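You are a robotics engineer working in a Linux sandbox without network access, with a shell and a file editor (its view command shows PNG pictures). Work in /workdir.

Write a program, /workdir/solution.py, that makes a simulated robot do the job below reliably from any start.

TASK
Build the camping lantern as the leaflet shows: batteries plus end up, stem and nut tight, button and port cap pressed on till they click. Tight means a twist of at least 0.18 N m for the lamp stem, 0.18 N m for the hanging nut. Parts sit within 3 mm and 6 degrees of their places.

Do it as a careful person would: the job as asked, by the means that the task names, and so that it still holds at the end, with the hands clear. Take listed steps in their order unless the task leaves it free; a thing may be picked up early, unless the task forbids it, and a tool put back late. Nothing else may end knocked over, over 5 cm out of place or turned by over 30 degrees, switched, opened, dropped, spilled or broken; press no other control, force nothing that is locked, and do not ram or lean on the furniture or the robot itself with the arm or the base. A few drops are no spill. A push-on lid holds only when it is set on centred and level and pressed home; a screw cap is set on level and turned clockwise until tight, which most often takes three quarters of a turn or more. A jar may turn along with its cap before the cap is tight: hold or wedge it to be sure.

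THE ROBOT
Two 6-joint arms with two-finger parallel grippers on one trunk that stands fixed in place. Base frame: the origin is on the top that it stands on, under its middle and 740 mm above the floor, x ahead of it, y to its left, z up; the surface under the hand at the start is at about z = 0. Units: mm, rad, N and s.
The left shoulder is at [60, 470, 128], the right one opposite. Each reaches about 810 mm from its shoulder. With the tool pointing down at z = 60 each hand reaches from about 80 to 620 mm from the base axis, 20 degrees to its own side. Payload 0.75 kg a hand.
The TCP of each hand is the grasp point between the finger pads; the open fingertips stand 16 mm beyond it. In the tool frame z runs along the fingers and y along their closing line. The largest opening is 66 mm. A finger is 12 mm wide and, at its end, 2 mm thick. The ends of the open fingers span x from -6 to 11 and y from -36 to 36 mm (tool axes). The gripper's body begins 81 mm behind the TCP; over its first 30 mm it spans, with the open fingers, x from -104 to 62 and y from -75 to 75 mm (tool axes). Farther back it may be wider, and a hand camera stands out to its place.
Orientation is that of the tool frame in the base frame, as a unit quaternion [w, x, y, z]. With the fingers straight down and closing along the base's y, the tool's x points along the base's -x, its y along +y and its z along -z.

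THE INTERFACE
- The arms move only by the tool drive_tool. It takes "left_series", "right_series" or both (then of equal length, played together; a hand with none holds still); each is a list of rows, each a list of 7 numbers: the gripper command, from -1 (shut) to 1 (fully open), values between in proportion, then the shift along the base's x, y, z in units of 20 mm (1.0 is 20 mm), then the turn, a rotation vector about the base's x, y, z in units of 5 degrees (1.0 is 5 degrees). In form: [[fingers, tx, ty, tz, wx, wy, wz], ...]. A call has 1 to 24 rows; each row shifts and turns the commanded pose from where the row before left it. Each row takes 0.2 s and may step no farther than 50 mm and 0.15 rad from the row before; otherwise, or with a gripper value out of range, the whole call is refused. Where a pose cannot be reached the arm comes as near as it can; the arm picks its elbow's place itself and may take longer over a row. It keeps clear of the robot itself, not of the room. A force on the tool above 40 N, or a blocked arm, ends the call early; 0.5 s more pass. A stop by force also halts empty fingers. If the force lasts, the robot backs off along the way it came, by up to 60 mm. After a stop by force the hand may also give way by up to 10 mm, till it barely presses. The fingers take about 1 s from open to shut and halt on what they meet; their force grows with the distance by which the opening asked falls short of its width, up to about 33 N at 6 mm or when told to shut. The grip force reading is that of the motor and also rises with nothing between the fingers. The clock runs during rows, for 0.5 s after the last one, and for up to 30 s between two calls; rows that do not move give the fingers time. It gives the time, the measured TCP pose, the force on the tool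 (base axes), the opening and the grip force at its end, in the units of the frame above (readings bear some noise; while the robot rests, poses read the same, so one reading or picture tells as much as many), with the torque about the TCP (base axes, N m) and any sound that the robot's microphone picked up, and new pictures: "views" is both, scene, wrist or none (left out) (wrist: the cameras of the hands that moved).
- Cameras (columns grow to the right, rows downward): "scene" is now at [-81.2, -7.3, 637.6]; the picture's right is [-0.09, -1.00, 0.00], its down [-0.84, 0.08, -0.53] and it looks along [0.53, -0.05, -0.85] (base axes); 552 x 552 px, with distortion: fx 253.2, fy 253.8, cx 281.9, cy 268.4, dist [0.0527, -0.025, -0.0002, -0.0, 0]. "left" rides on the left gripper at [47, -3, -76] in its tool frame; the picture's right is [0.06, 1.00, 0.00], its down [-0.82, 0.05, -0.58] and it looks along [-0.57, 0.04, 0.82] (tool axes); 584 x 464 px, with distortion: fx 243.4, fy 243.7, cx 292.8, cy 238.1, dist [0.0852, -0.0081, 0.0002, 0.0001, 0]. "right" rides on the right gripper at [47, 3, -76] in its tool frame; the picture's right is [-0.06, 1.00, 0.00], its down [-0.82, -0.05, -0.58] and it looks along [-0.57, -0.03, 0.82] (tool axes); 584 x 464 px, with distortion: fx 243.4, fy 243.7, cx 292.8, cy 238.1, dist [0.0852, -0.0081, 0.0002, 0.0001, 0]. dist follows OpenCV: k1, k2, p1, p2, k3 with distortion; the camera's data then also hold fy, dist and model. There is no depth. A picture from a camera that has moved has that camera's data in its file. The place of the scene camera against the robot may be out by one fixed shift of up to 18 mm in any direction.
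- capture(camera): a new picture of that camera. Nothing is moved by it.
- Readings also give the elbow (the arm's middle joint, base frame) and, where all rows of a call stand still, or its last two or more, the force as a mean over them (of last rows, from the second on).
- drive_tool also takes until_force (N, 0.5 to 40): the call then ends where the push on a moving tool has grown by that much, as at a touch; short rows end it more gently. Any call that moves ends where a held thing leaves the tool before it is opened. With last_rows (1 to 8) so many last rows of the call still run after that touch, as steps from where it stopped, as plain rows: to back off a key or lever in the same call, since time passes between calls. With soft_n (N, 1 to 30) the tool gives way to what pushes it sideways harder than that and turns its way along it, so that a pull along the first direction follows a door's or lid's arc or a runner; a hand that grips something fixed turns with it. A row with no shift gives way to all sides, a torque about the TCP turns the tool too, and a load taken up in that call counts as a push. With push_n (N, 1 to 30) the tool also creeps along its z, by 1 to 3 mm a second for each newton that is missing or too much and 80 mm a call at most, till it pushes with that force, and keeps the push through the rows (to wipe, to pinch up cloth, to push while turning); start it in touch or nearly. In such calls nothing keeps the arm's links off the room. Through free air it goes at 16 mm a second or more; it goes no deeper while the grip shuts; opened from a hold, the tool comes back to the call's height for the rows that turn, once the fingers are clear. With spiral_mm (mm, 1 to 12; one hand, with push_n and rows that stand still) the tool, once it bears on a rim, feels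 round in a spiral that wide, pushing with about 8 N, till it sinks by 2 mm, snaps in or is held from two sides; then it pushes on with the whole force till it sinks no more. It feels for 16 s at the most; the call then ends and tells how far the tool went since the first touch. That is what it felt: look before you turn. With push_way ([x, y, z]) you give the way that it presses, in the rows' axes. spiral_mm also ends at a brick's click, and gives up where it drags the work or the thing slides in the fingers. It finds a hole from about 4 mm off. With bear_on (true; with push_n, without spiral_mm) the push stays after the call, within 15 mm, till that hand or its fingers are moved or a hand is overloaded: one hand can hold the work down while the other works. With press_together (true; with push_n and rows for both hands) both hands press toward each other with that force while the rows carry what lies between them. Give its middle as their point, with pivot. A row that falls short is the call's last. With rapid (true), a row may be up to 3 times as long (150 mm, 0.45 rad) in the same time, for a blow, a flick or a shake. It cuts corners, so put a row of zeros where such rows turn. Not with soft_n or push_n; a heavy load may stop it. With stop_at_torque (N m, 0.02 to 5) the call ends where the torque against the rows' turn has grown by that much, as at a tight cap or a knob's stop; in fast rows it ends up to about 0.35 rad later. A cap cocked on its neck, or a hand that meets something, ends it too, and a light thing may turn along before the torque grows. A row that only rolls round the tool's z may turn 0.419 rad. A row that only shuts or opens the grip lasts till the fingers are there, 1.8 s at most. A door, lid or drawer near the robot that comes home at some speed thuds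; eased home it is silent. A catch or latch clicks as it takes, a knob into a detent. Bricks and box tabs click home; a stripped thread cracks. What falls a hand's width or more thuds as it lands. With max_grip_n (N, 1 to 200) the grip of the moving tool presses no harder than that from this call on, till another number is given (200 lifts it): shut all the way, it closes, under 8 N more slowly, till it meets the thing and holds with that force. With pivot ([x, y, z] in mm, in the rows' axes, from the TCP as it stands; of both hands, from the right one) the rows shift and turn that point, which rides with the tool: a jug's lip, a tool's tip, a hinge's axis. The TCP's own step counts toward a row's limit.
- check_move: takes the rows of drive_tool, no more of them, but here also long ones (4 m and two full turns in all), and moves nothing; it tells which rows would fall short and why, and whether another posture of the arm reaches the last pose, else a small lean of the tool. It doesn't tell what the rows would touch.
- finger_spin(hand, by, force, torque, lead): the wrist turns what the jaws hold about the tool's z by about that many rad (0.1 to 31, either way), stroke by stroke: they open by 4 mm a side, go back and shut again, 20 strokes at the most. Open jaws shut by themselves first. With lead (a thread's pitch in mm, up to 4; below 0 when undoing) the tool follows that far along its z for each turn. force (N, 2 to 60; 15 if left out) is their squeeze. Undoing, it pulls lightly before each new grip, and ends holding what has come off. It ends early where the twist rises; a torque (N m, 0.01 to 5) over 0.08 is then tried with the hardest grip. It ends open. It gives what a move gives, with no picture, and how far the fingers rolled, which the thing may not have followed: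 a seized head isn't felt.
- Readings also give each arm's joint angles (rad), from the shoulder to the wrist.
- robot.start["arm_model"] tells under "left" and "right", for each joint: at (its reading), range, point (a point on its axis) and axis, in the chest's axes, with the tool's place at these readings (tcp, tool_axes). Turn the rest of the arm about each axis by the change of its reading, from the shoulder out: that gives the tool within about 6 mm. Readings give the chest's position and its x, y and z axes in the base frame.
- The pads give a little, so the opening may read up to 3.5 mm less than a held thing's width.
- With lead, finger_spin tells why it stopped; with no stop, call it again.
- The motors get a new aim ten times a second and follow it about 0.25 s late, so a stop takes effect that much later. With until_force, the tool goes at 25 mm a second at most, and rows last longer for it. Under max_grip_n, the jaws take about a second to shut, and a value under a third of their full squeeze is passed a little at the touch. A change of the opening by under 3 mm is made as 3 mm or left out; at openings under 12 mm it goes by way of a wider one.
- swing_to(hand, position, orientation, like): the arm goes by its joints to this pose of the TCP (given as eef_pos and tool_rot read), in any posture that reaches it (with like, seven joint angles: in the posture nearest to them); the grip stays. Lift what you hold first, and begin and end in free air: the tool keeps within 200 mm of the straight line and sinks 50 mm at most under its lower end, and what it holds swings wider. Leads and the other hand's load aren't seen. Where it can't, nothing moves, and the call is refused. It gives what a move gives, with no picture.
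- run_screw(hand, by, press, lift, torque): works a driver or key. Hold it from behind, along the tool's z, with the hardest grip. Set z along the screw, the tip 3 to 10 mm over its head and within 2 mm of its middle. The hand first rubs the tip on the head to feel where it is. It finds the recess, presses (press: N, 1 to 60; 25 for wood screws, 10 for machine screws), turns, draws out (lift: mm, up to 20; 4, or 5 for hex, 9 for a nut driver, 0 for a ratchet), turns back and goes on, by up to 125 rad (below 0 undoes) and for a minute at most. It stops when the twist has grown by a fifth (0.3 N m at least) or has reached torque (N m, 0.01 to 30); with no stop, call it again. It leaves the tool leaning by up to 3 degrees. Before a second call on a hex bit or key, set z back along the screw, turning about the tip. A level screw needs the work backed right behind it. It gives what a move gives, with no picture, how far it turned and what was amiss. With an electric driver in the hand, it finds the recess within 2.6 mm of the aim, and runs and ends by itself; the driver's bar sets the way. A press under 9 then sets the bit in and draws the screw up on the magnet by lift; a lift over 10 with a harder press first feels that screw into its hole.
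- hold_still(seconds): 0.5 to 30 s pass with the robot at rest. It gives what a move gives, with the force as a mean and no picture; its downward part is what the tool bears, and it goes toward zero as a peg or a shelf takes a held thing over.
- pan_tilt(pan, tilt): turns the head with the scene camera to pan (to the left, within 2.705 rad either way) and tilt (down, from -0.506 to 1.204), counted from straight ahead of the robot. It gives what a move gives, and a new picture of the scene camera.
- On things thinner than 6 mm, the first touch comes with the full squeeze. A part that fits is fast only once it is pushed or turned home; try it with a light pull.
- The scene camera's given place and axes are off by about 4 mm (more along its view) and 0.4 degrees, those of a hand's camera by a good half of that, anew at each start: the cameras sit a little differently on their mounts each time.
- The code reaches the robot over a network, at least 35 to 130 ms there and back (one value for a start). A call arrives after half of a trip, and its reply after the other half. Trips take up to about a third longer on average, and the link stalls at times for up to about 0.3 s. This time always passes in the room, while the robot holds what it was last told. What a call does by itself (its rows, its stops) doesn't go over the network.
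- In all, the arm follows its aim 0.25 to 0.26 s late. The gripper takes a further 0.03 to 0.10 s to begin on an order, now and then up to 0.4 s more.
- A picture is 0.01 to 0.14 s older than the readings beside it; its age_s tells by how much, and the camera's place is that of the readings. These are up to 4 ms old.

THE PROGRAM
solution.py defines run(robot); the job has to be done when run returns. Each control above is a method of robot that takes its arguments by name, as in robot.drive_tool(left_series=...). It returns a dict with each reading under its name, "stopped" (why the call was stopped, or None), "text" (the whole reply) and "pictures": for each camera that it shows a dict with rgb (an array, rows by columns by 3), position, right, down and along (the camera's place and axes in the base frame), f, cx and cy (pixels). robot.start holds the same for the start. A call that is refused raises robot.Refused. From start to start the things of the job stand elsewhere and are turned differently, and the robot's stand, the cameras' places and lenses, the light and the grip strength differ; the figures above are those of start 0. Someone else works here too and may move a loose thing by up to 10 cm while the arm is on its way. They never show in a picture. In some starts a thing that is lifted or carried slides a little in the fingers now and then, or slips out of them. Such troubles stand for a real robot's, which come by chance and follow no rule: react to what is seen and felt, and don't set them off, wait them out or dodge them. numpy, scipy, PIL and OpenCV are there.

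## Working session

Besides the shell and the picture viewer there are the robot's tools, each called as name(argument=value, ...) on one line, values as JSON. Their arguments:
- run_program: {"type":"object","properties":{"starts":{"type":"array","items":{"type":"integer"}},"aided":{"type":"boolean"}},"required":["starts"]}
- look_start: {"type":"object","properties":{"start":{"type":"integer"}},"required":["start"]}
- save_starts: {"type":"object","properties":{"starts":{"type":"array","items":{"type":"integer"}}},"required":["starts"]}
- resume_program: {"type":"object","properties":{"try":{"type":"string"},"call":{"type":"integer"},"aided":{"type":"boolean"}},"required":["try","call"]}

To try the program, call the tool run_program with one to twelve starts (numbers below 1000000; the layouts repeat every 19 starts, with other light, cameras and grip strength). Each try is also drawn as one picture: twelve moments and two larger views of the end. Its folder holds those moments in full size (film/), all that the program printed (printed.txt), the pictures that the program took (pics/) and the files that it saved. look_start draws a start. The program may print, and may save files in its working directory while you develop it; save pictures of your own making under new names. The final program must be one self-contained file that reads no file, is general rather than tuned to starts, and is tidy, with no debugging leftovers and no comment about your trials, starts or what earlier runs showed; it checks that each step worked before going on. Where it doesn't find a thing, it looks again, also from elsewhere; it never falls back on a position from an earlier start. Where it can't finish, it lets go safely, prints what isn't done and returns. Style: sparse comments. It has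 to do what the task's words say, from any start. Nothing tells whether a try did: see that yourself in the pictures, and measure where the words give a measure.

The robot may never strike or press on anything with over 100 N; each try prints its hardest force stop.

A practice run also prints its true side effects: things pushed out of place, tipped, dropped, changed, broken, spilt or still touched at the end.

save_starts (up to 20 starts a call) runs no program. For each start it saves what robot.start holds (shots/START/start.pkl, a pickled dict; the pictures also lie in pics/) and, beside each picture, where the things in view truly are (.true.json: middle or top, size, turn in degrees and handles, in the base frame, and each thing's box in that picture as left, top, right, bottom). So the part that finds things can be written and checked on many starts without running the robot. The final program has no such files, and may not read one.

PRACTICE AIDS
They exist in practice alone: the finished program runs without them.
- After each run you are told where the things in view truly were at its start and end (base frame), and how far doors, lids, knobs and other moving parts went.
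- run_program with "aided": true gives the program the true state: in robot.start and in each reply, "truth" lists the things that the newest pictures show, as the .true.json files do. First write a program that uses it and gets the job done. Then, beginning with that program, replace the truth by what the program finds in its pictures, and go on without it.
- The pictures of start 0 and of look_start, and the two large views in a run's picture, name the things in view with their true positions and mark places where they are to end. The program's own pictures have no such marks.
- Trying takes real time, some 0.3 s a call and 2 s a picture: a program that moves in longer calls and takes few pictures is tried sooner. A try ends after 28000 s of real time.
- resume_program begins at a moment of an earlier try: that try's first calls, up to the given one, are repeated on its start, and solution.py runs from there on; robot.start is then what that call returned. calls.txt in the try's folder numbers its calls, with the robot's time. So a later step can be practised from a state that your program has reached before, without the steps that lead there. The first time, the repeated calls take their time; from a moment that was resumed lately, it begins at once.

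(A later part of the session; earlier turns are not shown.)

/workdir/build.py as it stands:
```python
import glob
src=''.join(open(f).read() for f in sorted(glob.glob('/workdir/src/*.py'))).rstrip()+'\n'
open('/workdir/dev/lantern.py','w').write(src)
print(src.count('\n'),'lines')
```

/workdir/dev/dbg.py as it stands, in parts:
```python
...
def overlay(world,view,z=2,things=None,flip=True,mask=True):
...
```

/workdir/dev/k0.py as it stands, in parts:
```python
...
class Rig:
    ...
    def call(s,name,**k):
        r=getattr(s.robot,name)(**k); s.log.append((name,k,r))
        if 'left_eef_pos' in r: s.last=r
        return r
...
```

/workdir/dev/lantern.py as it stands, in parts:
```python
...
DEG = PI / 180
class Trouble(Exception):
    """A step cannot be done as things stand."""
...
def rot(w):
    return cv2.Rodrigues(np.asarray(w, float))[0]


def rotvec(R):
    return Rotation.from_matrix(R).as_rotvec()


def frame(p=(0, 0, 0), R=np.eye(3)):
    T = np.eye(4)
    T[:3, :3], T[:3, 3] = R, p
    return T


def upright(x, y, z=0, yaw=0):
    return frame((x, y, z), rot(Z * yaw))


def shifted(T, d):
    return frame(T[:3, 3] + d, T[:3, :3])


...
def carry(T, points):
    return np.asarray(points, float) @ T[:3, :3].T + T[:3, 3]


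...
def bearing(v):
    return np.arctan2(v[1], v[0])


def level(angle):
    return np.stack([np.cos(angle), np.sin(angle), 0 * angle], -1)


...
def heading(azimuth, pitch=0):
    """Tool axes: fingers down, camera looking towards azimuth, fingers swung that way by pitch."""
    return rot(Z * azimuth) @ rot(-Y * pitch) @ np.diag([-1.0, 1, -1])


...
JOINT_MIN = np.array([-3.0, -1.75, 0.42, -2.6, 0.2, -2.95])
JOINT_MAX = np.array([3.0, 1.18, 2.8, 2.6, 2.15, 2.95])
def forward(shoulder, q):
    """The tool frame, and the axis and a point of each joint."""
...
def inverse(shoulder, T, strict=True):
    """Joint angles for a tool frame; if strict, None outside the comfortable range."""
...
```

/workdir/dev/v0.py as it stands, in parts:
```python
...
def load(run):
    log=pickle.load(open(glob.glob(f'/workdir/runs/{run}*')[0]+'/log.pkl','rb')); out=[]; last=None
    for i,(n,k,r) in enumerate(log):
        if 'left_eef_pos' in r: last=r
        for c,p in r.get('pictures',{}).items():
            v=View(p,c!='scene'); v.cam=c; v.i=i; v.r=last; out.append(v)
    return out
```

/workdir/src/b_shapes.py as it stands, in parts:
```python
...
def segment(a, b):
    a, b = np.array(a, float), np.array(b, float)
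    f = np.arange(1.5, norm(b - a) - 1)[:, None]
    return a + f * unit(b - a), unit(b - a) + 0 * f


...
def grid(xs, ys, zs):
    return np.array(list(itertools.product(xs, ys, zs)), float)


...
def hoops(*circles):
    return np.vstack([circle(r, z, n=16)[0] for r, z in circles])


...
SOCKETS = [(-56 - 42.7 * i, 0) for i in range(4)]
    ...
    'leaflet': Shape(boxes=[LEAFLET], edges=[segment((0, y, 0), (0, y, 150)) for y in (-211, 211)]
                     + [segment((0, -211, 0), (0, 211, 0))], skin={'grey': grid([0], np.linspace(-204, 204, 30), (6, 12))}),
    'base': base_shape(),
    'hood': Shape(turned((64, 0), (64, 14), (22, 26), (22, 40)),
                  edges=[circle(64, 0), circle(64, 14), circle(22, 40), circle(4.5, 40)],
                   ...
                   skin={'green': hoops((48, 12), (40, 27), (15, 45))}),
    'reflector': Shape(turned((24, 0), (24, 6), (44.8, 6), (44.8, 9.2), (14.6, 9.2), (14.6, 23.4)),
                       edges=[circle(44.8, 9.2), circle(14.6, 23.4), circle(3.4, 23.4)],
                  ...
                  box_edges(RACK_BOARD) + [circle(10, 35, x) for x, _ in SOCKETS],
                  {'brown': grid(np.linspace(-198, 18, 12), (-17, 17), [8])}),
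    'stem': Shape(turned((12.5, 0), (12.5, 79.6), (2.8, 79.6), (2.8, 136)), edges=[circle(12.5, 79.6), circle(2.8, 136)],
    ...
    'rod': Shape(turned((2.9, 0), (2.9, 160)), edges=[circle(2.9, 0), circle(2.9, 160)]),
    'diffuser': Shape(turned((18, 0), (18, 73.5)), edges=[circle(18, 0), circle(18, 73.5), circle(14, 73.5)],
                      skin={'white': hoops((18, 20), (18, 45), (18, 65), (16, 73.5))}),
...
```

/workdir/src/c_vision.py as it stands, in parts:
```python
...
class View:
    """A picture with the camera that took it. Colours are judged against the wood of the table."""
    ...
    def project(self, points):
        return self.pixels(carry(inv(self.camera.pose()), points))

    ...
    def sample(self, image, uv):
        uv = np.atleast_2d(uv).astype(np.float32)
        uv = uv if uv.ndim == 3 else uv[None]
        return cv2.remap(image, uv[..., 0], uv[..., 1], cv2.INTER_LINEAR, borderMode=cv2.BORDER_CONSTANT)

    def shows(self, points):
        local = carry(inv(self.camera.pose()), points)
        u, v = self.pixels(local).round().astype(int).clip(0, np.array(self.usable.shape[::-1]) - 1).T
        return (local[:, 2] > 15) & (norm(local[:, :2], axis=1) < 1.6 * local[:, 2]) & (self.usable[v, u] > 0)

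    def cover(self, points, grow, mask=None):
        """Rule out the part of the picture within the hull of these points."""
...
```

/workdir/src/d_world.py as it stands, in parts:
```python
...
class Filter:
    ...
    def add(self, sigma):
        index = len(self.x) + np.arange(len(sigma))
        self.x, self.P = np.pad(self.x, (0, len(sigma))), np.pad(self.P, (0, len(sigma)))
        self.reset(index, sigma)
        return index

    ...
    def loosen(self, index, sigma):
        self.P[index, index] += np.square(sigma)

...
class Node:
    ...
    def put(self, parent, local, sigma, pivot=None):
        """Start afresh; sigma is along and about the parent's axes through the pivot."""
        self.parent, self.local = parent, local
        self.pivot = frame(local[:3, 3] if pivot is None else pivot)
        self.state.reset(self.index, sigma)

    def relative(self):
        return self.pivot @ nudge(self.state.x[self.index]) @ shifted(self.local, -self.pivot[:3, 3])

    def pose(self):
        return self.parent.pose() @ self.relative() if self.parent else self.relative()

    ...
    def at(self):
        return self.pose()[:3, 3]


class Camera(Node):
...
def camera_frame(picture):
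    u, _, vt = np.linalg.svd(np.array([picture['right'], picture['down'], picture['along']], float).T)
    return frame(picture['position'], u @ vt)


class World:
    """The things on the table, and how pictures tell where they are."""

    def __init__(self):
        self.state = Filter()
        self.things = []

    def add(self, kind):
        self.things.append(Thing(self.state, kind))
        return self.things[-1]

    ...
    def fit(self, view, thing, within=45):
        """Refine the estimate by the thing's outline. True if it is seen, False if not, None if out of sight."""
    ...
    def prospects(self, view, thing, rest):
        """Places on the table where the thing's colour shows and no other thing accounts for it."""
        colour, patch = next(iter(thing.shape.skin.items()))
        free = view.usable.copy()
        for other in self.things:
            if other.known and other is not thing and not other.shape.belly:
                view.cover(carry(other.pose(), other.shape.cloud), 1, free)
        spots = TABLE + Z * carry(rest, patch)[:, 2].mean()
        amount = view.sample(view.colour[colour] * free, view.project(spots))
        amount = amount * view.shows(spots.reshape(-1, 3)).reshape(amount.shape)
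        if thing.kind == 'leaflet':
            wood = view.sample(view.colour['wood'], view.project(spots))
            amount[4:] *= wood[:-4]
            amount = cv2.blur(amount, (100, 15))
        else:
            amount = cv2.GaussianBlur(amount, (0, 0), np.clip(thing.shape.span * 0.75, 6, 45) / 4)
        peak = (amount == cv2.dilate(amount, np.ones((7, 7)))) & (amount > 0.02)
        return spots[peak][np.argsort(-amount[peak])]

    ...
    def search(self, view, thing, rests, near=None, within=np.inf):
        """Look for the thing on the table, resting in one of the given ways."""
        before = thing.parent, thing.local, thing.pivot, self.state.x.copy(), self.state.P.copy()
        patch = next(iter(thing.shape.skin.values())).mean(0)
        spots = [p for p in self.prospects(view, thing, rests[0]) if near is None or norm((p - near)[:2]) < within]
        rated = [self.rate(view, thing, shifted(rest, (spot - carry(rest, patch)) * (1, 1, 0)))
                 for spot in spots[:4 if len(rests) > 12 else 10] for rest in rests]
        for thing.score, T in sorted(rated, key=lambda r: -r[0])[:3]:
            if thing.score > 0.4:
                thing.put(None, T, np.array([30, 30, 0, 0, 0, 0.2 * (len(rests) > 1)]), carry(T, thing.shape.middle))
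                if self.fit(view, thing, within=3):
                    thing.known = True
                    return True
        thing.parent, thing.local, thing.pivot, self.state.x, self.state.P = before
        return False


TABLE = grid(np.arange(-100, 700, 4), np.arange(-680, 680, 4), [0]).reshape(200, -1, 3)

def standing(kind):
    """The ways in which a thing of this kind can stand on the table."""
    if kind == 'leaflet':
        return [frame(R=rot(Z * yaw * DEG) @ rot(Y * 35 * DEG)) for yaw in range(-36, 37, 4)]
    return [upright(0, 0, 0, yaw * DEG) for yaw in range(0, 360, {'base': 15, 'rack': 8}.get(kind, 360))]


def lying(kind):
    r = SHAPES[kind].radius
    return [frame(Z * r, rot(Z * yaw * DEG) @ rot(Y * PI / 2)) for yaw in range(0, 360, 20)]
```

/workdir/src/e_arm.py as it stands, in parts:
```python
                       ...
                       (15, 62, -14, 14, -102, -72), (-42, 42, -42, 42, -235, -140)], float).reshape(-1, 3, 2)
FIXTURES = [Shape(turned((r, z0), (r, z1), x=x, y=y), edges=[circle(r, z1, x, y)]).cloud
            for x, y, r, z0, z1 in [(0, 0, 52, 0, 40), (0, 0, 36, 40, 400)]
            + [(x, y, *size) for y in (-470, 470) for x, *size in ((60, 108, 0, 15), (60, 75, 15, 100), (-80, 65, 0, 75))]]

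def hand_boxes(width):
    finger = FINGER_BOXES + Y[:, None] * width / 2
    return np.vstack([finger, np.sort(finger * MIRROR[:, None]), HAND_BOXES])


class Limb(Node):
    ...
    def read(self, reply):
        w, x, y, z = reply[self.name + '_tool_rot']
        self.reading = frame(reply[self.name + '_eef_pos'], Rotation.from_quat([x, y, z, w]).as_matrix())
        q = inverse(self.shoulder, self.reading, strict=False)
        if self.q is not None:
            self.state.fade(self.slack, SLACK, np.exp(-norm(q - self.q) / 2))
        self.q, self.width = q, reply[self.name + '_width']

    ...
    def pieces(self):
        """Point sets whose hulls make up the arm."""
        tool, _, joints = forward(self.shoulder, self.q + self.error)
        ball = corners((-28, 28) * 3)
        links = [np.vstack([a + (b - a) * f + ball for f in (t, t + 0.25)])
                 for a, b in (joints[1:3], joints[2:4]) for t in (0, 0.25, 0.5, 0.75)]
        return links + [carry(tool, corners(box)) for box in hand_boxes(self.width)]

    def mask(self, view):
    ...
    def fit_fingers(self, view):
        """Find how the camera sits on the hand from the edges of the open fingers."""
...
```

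View /workdir/v/z.png

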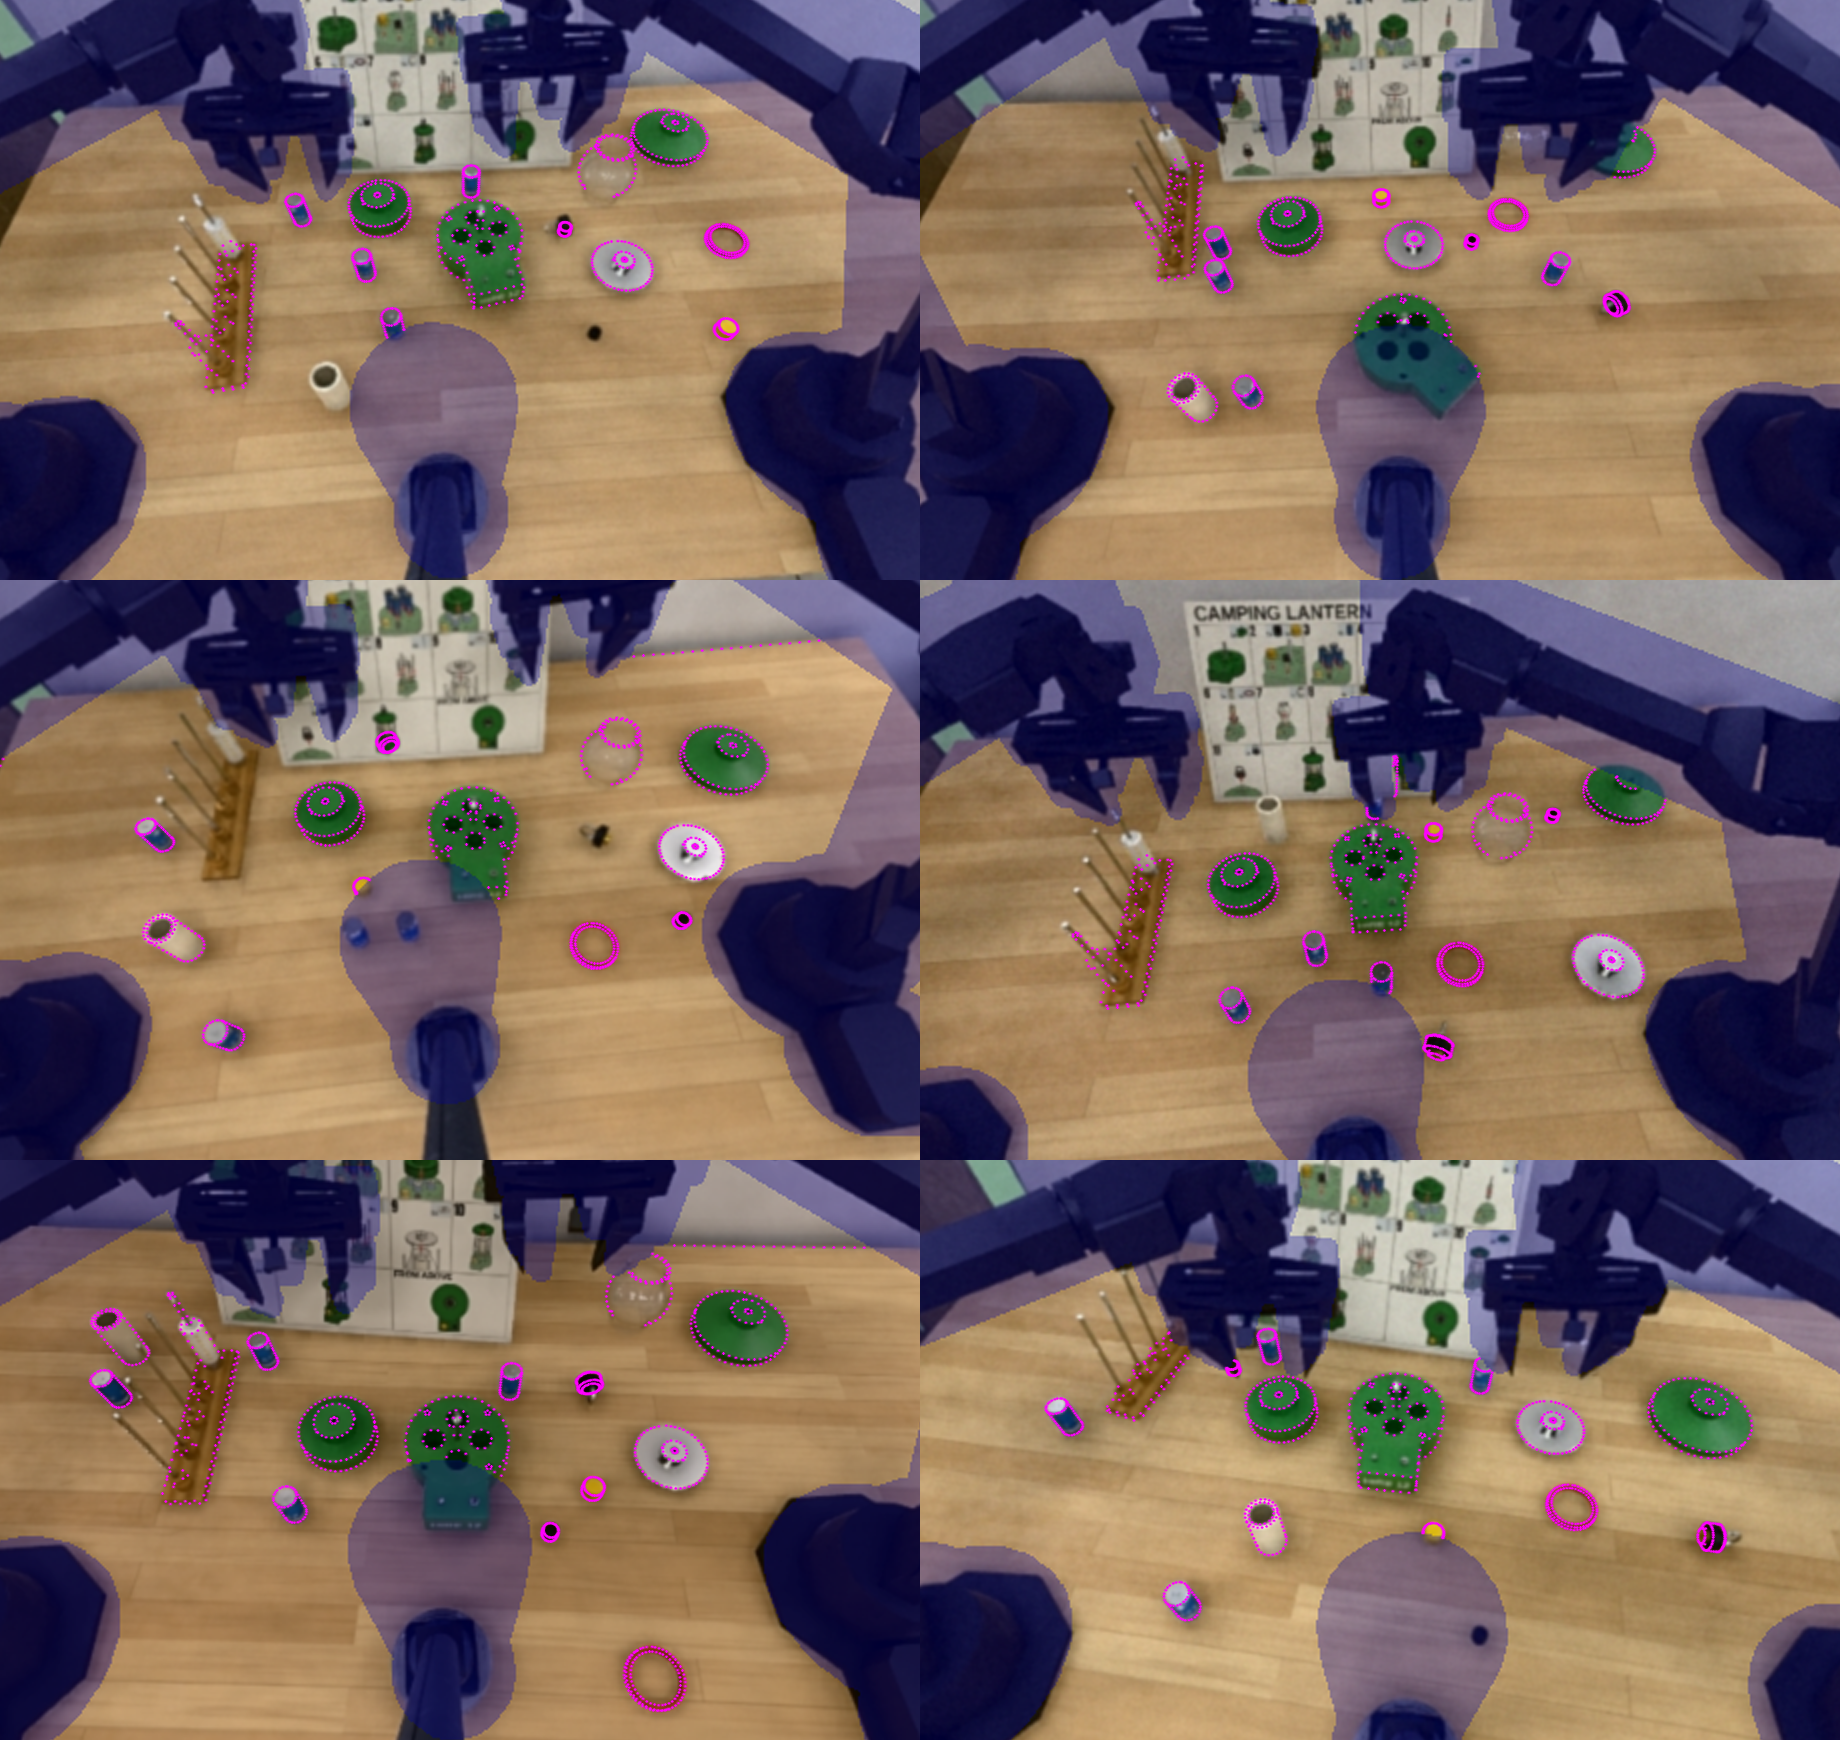

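```bash
cd /workdir; python - <<'E'
s=open('src/b_shapes.py').read()
s=s.replace("""                     + [segment((0, -211, 0), (0, 211, 0))], skin={'grey': grid([0], np.linspace(-204, 204, 30), (6, 12))}),""",
"""                     + [segment((0, -211, 0), (0, 211, 0))],
                     skin={'grey': grid([0], np.linspace(-200, 200, 20), [10]),
                           'wood': grid([0], (-240, -225, 225, 240), np.linspace(5, 45, 5))}),""")
s=s.replace("""{'brown': grid(np.linspace(-198, 18, 12), (-17, 17), [8])}),""","""{'brown': grid(np.linspace(-198, 18, 12), (-17, 17), [8]), 'white': grid([0], [0], range(35, 85, 6))}),""")
open('src/b_shapes.py','w').write(s)
s=open('src/d_world.py').read()
i=s.index("        amount = view.sample(view.colour[colour] * free"); j=s.index("        peak = ")
s=s[:i]+'''        uv, shown = view.project(spots), view.shows(spots.reshape(-1, 3)).reshape(spots.shape[:2])
        amount = view.sample(view.colour[colour] * free, uv) * shown
        if thing.kind == 'leaflet':
            amount[4:] *= view.sample(view.colour['wood'], uv)[:-4]
            amount = cv2.blur(amount, (100, 15))
        else:
            size = np.clip(thing.shape.span * 0.75, 6, 45) / 4
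            around = cv2.GaussianBlur(view.sample(view.colour[colour], uv), (0, 0), 2.5 * size)
            amount = cv2.GaussianBlur(amount, (0, 0), size) - around
'''+s[j:]
s=s.replace("spots[:4 if len(rests) > 12 else 10]","spots[:5 if len(rests) > 1 else 10]")
s=s.replace("TABLE = grid(np.arange(-100, 700, 4), np.arange(-680, 680, 4), [0]).reshape(200, -1, 3)","TABLE = grid(np.arange(-100, 680, 4), np.arange(-680, 680, 4), [0]).reshape(-1, 340, 3)")
open('src/d_world.py','w').write(s)
s=open('src/e_arm.py').read()
i=s.index("FIXTURES ="); j=s.index("def hand_boxes")
s=s[:i]+'''FIXTURES = [hoops((52, 0), (52, 20), (52, 40)), np.vstack([hoops((34, z)) - X * z / 3 for z in range(0, 400, 20)])] + [
    hoops(*circles) + (x, y, 0) for y in (-470, 470)
    for x, *circles in ((60, (110, 0), (110, 15)), (60, (75, 40), (75, 70), (75, 100)), (-80, (65, 0), (65, 75)))]
PLAY = np.array([0.25, 0.75, 0.45, 0.25, 0.25, 0.25]) * DEG  # how far friction makes each joint trail its aim
PAD = np.array([2.5, 0, 8])  # the middle of a grip in the tool frame


'''+s[j:]
s=s.rstrip()+'''


def between(A, B, f):
    return frame(A[:3, 3] + f * (B[:3, 3] - A[:3, 3]), rot(f * rotvec(B[:3, :3] @ A[:3, :3].T)) @ A[:3, :3])


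def apart(A, B):
    return norm(B[:3, 3] - A[:3, 3]), norm(rotvec(B[:3, :3] @ A[:3, :3].T))


def tool_at(point, azimuth, pitch=0):
    R = heading(azimuth, pitch)
    return frame(point - R @ PAD, R)


class Arm(Limb):
    """An arm that moves to true poses, round whatever stands in its way."""

    def __init__(self, job, name):
        super().__init__(job.world.state, name, job.robot.start)
        self.job, self.lag, self.jaws, self.load = job, np.zeros(6), 1.0, None

    def joints(self, T):
        return inverse(self.shoulder, T)

    def outward(self, point):
        return bearing(point - self.shoulder)

    def drive(self, path, rest=1, **options):
        """Take the joints through these readings, aiming past each by what friction holds back."""
        q, aim, rows = self.q, forward(self.shoulder, self.q + self.lag)[0], []
        start, start_lag = self.q, self.lag
        for goal in path:
            self.lag = np.where(abs(goal - q) > 0.01 * DEG, PLAY * np.sign(goal - q), self.lag)
            q, last, aim = goal, aim, forward(self.shoulder, goal + self.lag)[0]
            distance, angle = apart(last, aim)
            n = int(max(distance / 48, angle / 0.145)) + 1
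            step = np.r_[(aim - last)[:3, 3] / 20, rotvec(aim[:3, :3] @ last[:3, :3].T) / (5 * DEG)] / n
            rows += [[self.jaws, *step.tolist()]] * n
        rows += [[self.jaws] + [0] * 6] * rest
        for i in range(0, len(rows), 24):
            reply = self.job.call('drive_tool', **{self.name + '_series': rows[i:i + 24]}, **options)
            if reply['stopped']:
                self.lag = np.clip(start_lag + self.q - start, -PLAY, PLAY)
                return reply
        self.lag = np.clip(self.lag + q - self.q, -PLAY, PLAY)
        return reply

    def line(self, T, step=20, **options):
        """Move straight to a true tool pose."""
        start = self.pose()
        distance, angle = apart(start, T)
        n = int(max(distance, angle * 250) / step) + 1
        return self.drive([inverse(self.shoulder, between(start, T, (i + 1) / n), False) - self.error
                           for i in range(n)], **options)

    def settle(self, T, point=PAD, within=0.5):
        """Correct until the given point of the tool is where T puts it."""
        for _ in range(4):
            miss = carry(T, point) - carry(self.pose(), point)
            if norm(miss * (1, 1, 0.4)) < within and apart(self.pose(), T)[1] < 0.8 * DEG:
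                break
            self.line(T)

    def set_jaws(self, width, force=200):
        self.jaws = float(np.clip(width / 33 - 1, -1, 1))
        return self.drive([], rest=4 if force > 8 else 9, max_grip_n=force)

    def obstacles(self, ignore=()):
        clouds = [carry(t.pose(), t.shape.cloud) for t in self.job.world.things
                  if t.known and t is not self.load and t not in ignore]
        other = [p for arm in self.job.arms if arm is not self for p in arm.pieces()]
        return np.vstack(clouds + FIXTURES + other + [self.job.wall()])

    def clearance(self, q, cloud, width, laden=False):
        """The least gap between the arm at true joint angles q and the cloud or the table."""
        tool, _, joints = forward(self.shoulder, q)
        boxes = hand_boxes(width)
        local = carry(inv(tool), cloud)
        local = local[norm(local + 70 * Z, axis=1) < 230][:, None]
        gaps = [norm(np.maximum(boxes[..., 0] - local, local - boxes[..., 1]).clip(0), axis=2).min(initial=60)]
        lowest = np.minimum(boxes[..., 0] * tool[2, :3], boxes[..., 1] * tool[2, :3]).sum(1) + tool[2, 3]
        gaps.append(lowest[8:].min() - 5)
        high = cloud[cloud[:, 2] > 105]
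        for a, b in (joints[1:3], joints[2:4]):
            along = np.clip((high - a) @ (b - a) / 300 ** 2, 0, 1)[:, None]
            gaps.append(norm(high - a - along * (b - a), axis=1).min() - 35)
        if laden and self.load:
            shape, T = self.load.shape, tool @ self.load.relative()
            x, y, z = carry(inv(T), cloud).T
            gaps.append(np.hypot((np.hypot(x, y) - shape.radius).clip(0), np.maximum(-z, z - shape.height).clip(0)).min())
            gaps.append(carry(T, shape.cloud)[:, 2].min())
        return min(gaps)

    def sweep(self, *stops):
        """Joint angles at short steps along straight lines in joint space."""
        path = []
        for a, b in zip(stops, stops[1:]):
            n = int(max(norm((b - a)[:3] * (500, 500, 400)) / 30, abs(b - a).max() / 0.11)) + 1
            path += [a + (b - a) * (i + 1) / n for i in range(n)]
        return path

    def raised(self, q, height):
        """The posture with the tool at this height, drawn in as far as the reach demands."""
        T = forward(self.shoulder, q)[0]
        for inward in range(0, 300, 20):
            up = self.joints(shifted(T, Z * max(height - T[2, 3], 0) - level(q[0]) * inward))
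            if up is not None:
                return up
        return q

    def travel(self, T):
        """Move to a pose in free air."""
        start, goal, cloud = self.q + self.error, self.joints(T), self.obstacles()
        if goal is None:
            raise Trouble('a pose is out of reach')

        def gap(q):
            return self.clearance(q, cloud, self.width, True)
        wanted = min(25, 0.8 * gap(start), 0.8 * gap(goal))
        heights = (0, 120, 170, 220, 270, 320, 370)
        plans = [(self.raised(start, h), self.raised(goal, h)) for h in heights]
        random = np.random.default_rng(0)
        plans += [(a, np.clip((a + b) / 2 + random.normal(0, 1, 6) * (0.3, 0.3, 0.3, 0, 0.2, 0.7), JOINT_MIN, JOINT_MAX), b)
                  for _ in range(8) for a, b in plans[1:]]
        best, chosen = 2, None
        for stops in plans:
            path, least = self.sweep(start, *stops, goal), np.inf
            for q in path:
                least = min(least, gap(q))
                if least <= best:
                    break
            if least > best:
                best, chosen = least, path
            if best >= wanted and chosen:
                break
        if chosen is None:
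            raise Trouble('no free way for the ' + self.name + ' arm')
        reply = self.drive([q - self.error for q in chosen])
        if apart(self.pose(), T)[0] > 30:
            raise Trouble(f"the {self.name} arm stopped short ({reply['stopped']})")
        return reply


'''
open('src/e_arm.py','w').write(s)
E
cat > src/f_job.py <<'E'
# ---------------------------------------------------------------- looking

KINDS = ['leaflet', 'base', 'hood', 'cover', 'rack', 'stem', 'reflector', 'diffuser', *['battery'] * 4, 'seal',
         'nut', 'button', 'cap', 'globe', *['rod'] * 4]


class Lookout:
    """The robot with its cameras, and what it knows of the table."""

    def __init__(self, robot):
        self.robot, self.world = robot, World()
        self.arms = [Arm(self, name) for name in ('left', 'right')]
        self.scene = Camera(self.world.state, None, camera_frame(robot.start['pictures']['scene']),
                            np.array([10, 10, 10, 0.5 * DEG, 0.5 * DEG, 0.5 * DEG]))
        self.things = [self.world.add(kind) for kind in KINDS]
        self.base, self.rack = self.one('base'), self.one('rack')

    def every(self, kind):
        return [t for t in self.things if t.kind == kind]

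    def one(self, kind):
        return self.every(kind)[0]

    def other(self, arm):
        return self.arms[arm is self.arms[0]]

    def wall(self):
        leaflet = self.one('leaflet')
        return grid([leaflet.at[0] + 170 if leaflet.known else 680], range(-700, 700, 30), range(0, 450, 30))

    def call(self, name, **arguments):
        reply = getattr(self.robot, name)(**arguments)
        if 'left_eef_pos' in reply:
            for arm in self.arms:
                arm.read(reply)
        return reply

    def picture(self, arm=None):
        """A new view from an arm's camera or from the scene camera."""
        name = arm.name if arm else 'scene'
        view = View(self.call('capture', camera=name)['pictures'][name], arm.camera if arm else self.scene)
        for a in self.arms:
            a.mask(view)
        if not arm:
            for points in FIXTURES:
                view.cover(points, 3)
        return view

    def turn_head(self, pan, tilt):
        T = camera_frame(self.call('pan_tilt', pan=pan, tilt=tilt)['pictures']['scene'])
        self.scene.local, self.scene.pivot = T, frame(T[:3, 3])
        self.world.state.loosen(self.scene.index, np.array([2, 2, 2, 0.2 * DEG, 0.2 * DEG, 0.2 * DEG]))

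    def park(self, arm):
        side = np.sign(arm.shoulder[1])
        arm.travel(tool_at(arm.shoulder * (1, 1, 0) + (250, 30 * side, 290), 0.12 * side))

    def look(self, arm=None, first=None):
        """Take a picture and follow every thing in it. Returns the view and, by thing, whether it was seen."""
        view, seen = self.picture(arm), {}
        for thing in sorted(self.things, key=lambda t: t is not first):
            if thing.known and (not arm or norm(thing.middle - arm.camera.at) < 420):
                seen[thing] = self.world.fit(view, thing)
        return view, seen

    def find(self, view, thing, near=None, within=np.inf):
        if thing.kind in ('stem', 'rod') and not thing.known and self.rack.known:
            x, y = SOCKETS[self.every('rod').index(thing)] if thing.kind == 'rod' else (0, 0)
            tilt = 0.015 * (thing.kind == 'rod')
            thing.put(self.rack, upright(x, y, 8), np.array([1.5, 1.5, 0, tilt, tilt, 0]))
            thing.known = True
            return True
        ways = [standing(thing.kind)] + [lying(thing.kind)] * (thing.kind == 'nut')
        return bool(thing.shape.skin) and any(self.world.search(view, thing, w, near, within) for w in ways[::-1])

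    def survey(self):
        for arm in self.arms:
            arm.fit_fingers(View(self.robot.start['pictures'][arm.name], arm.camera))
            arm.line(shifted(arm.pose(), Z * max(0, 270 - arm.at[2])))
            self.park(arm)
        self.turn_head(0, 1.08)
        view = self.picture()
        for thing in self.things:
            self.find(view, thing)
        return view


E
python build.py
cat > dev/devjob.py <<'E'
from dbg import *
import time
class Tap:
    def __init__(s,robot): s.r=robot; s.start=robot.start; s.log=[('start',{},robot.start)]; s.Refused=robot.Refused
    def __getattr__(s,n):
        def f(**k):
            r=getattr(s.r,n)(**k); s.log.append((n,k,r)); return r
        return f
    def save(s): pickle.dump(s.log,open('log.pkl','wb'))
def show(seen): return ' '.join(f"{'' if ok else '!'}{t.kind[:4]}:{t.support:.2f},{t.colour:.1f},{t.surprise:.0f}" for t,ok in seen.items() if ok is not None)
E
cat > solution.py <<'E'
import sys; sys.path.insert(0,'/workdir/dev')
from devjob import *
def run(robot):
    tap=Tap(robot)
    try:
        j=Lookout(tap); v=j.survey()
        print([t.kind for t in j.things if not t.known])
        cv2.imwrite('survey.png',overlay(j.world,v,2,flip=False))
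    finally: tap.save()
E
```

```text
962 lines
```

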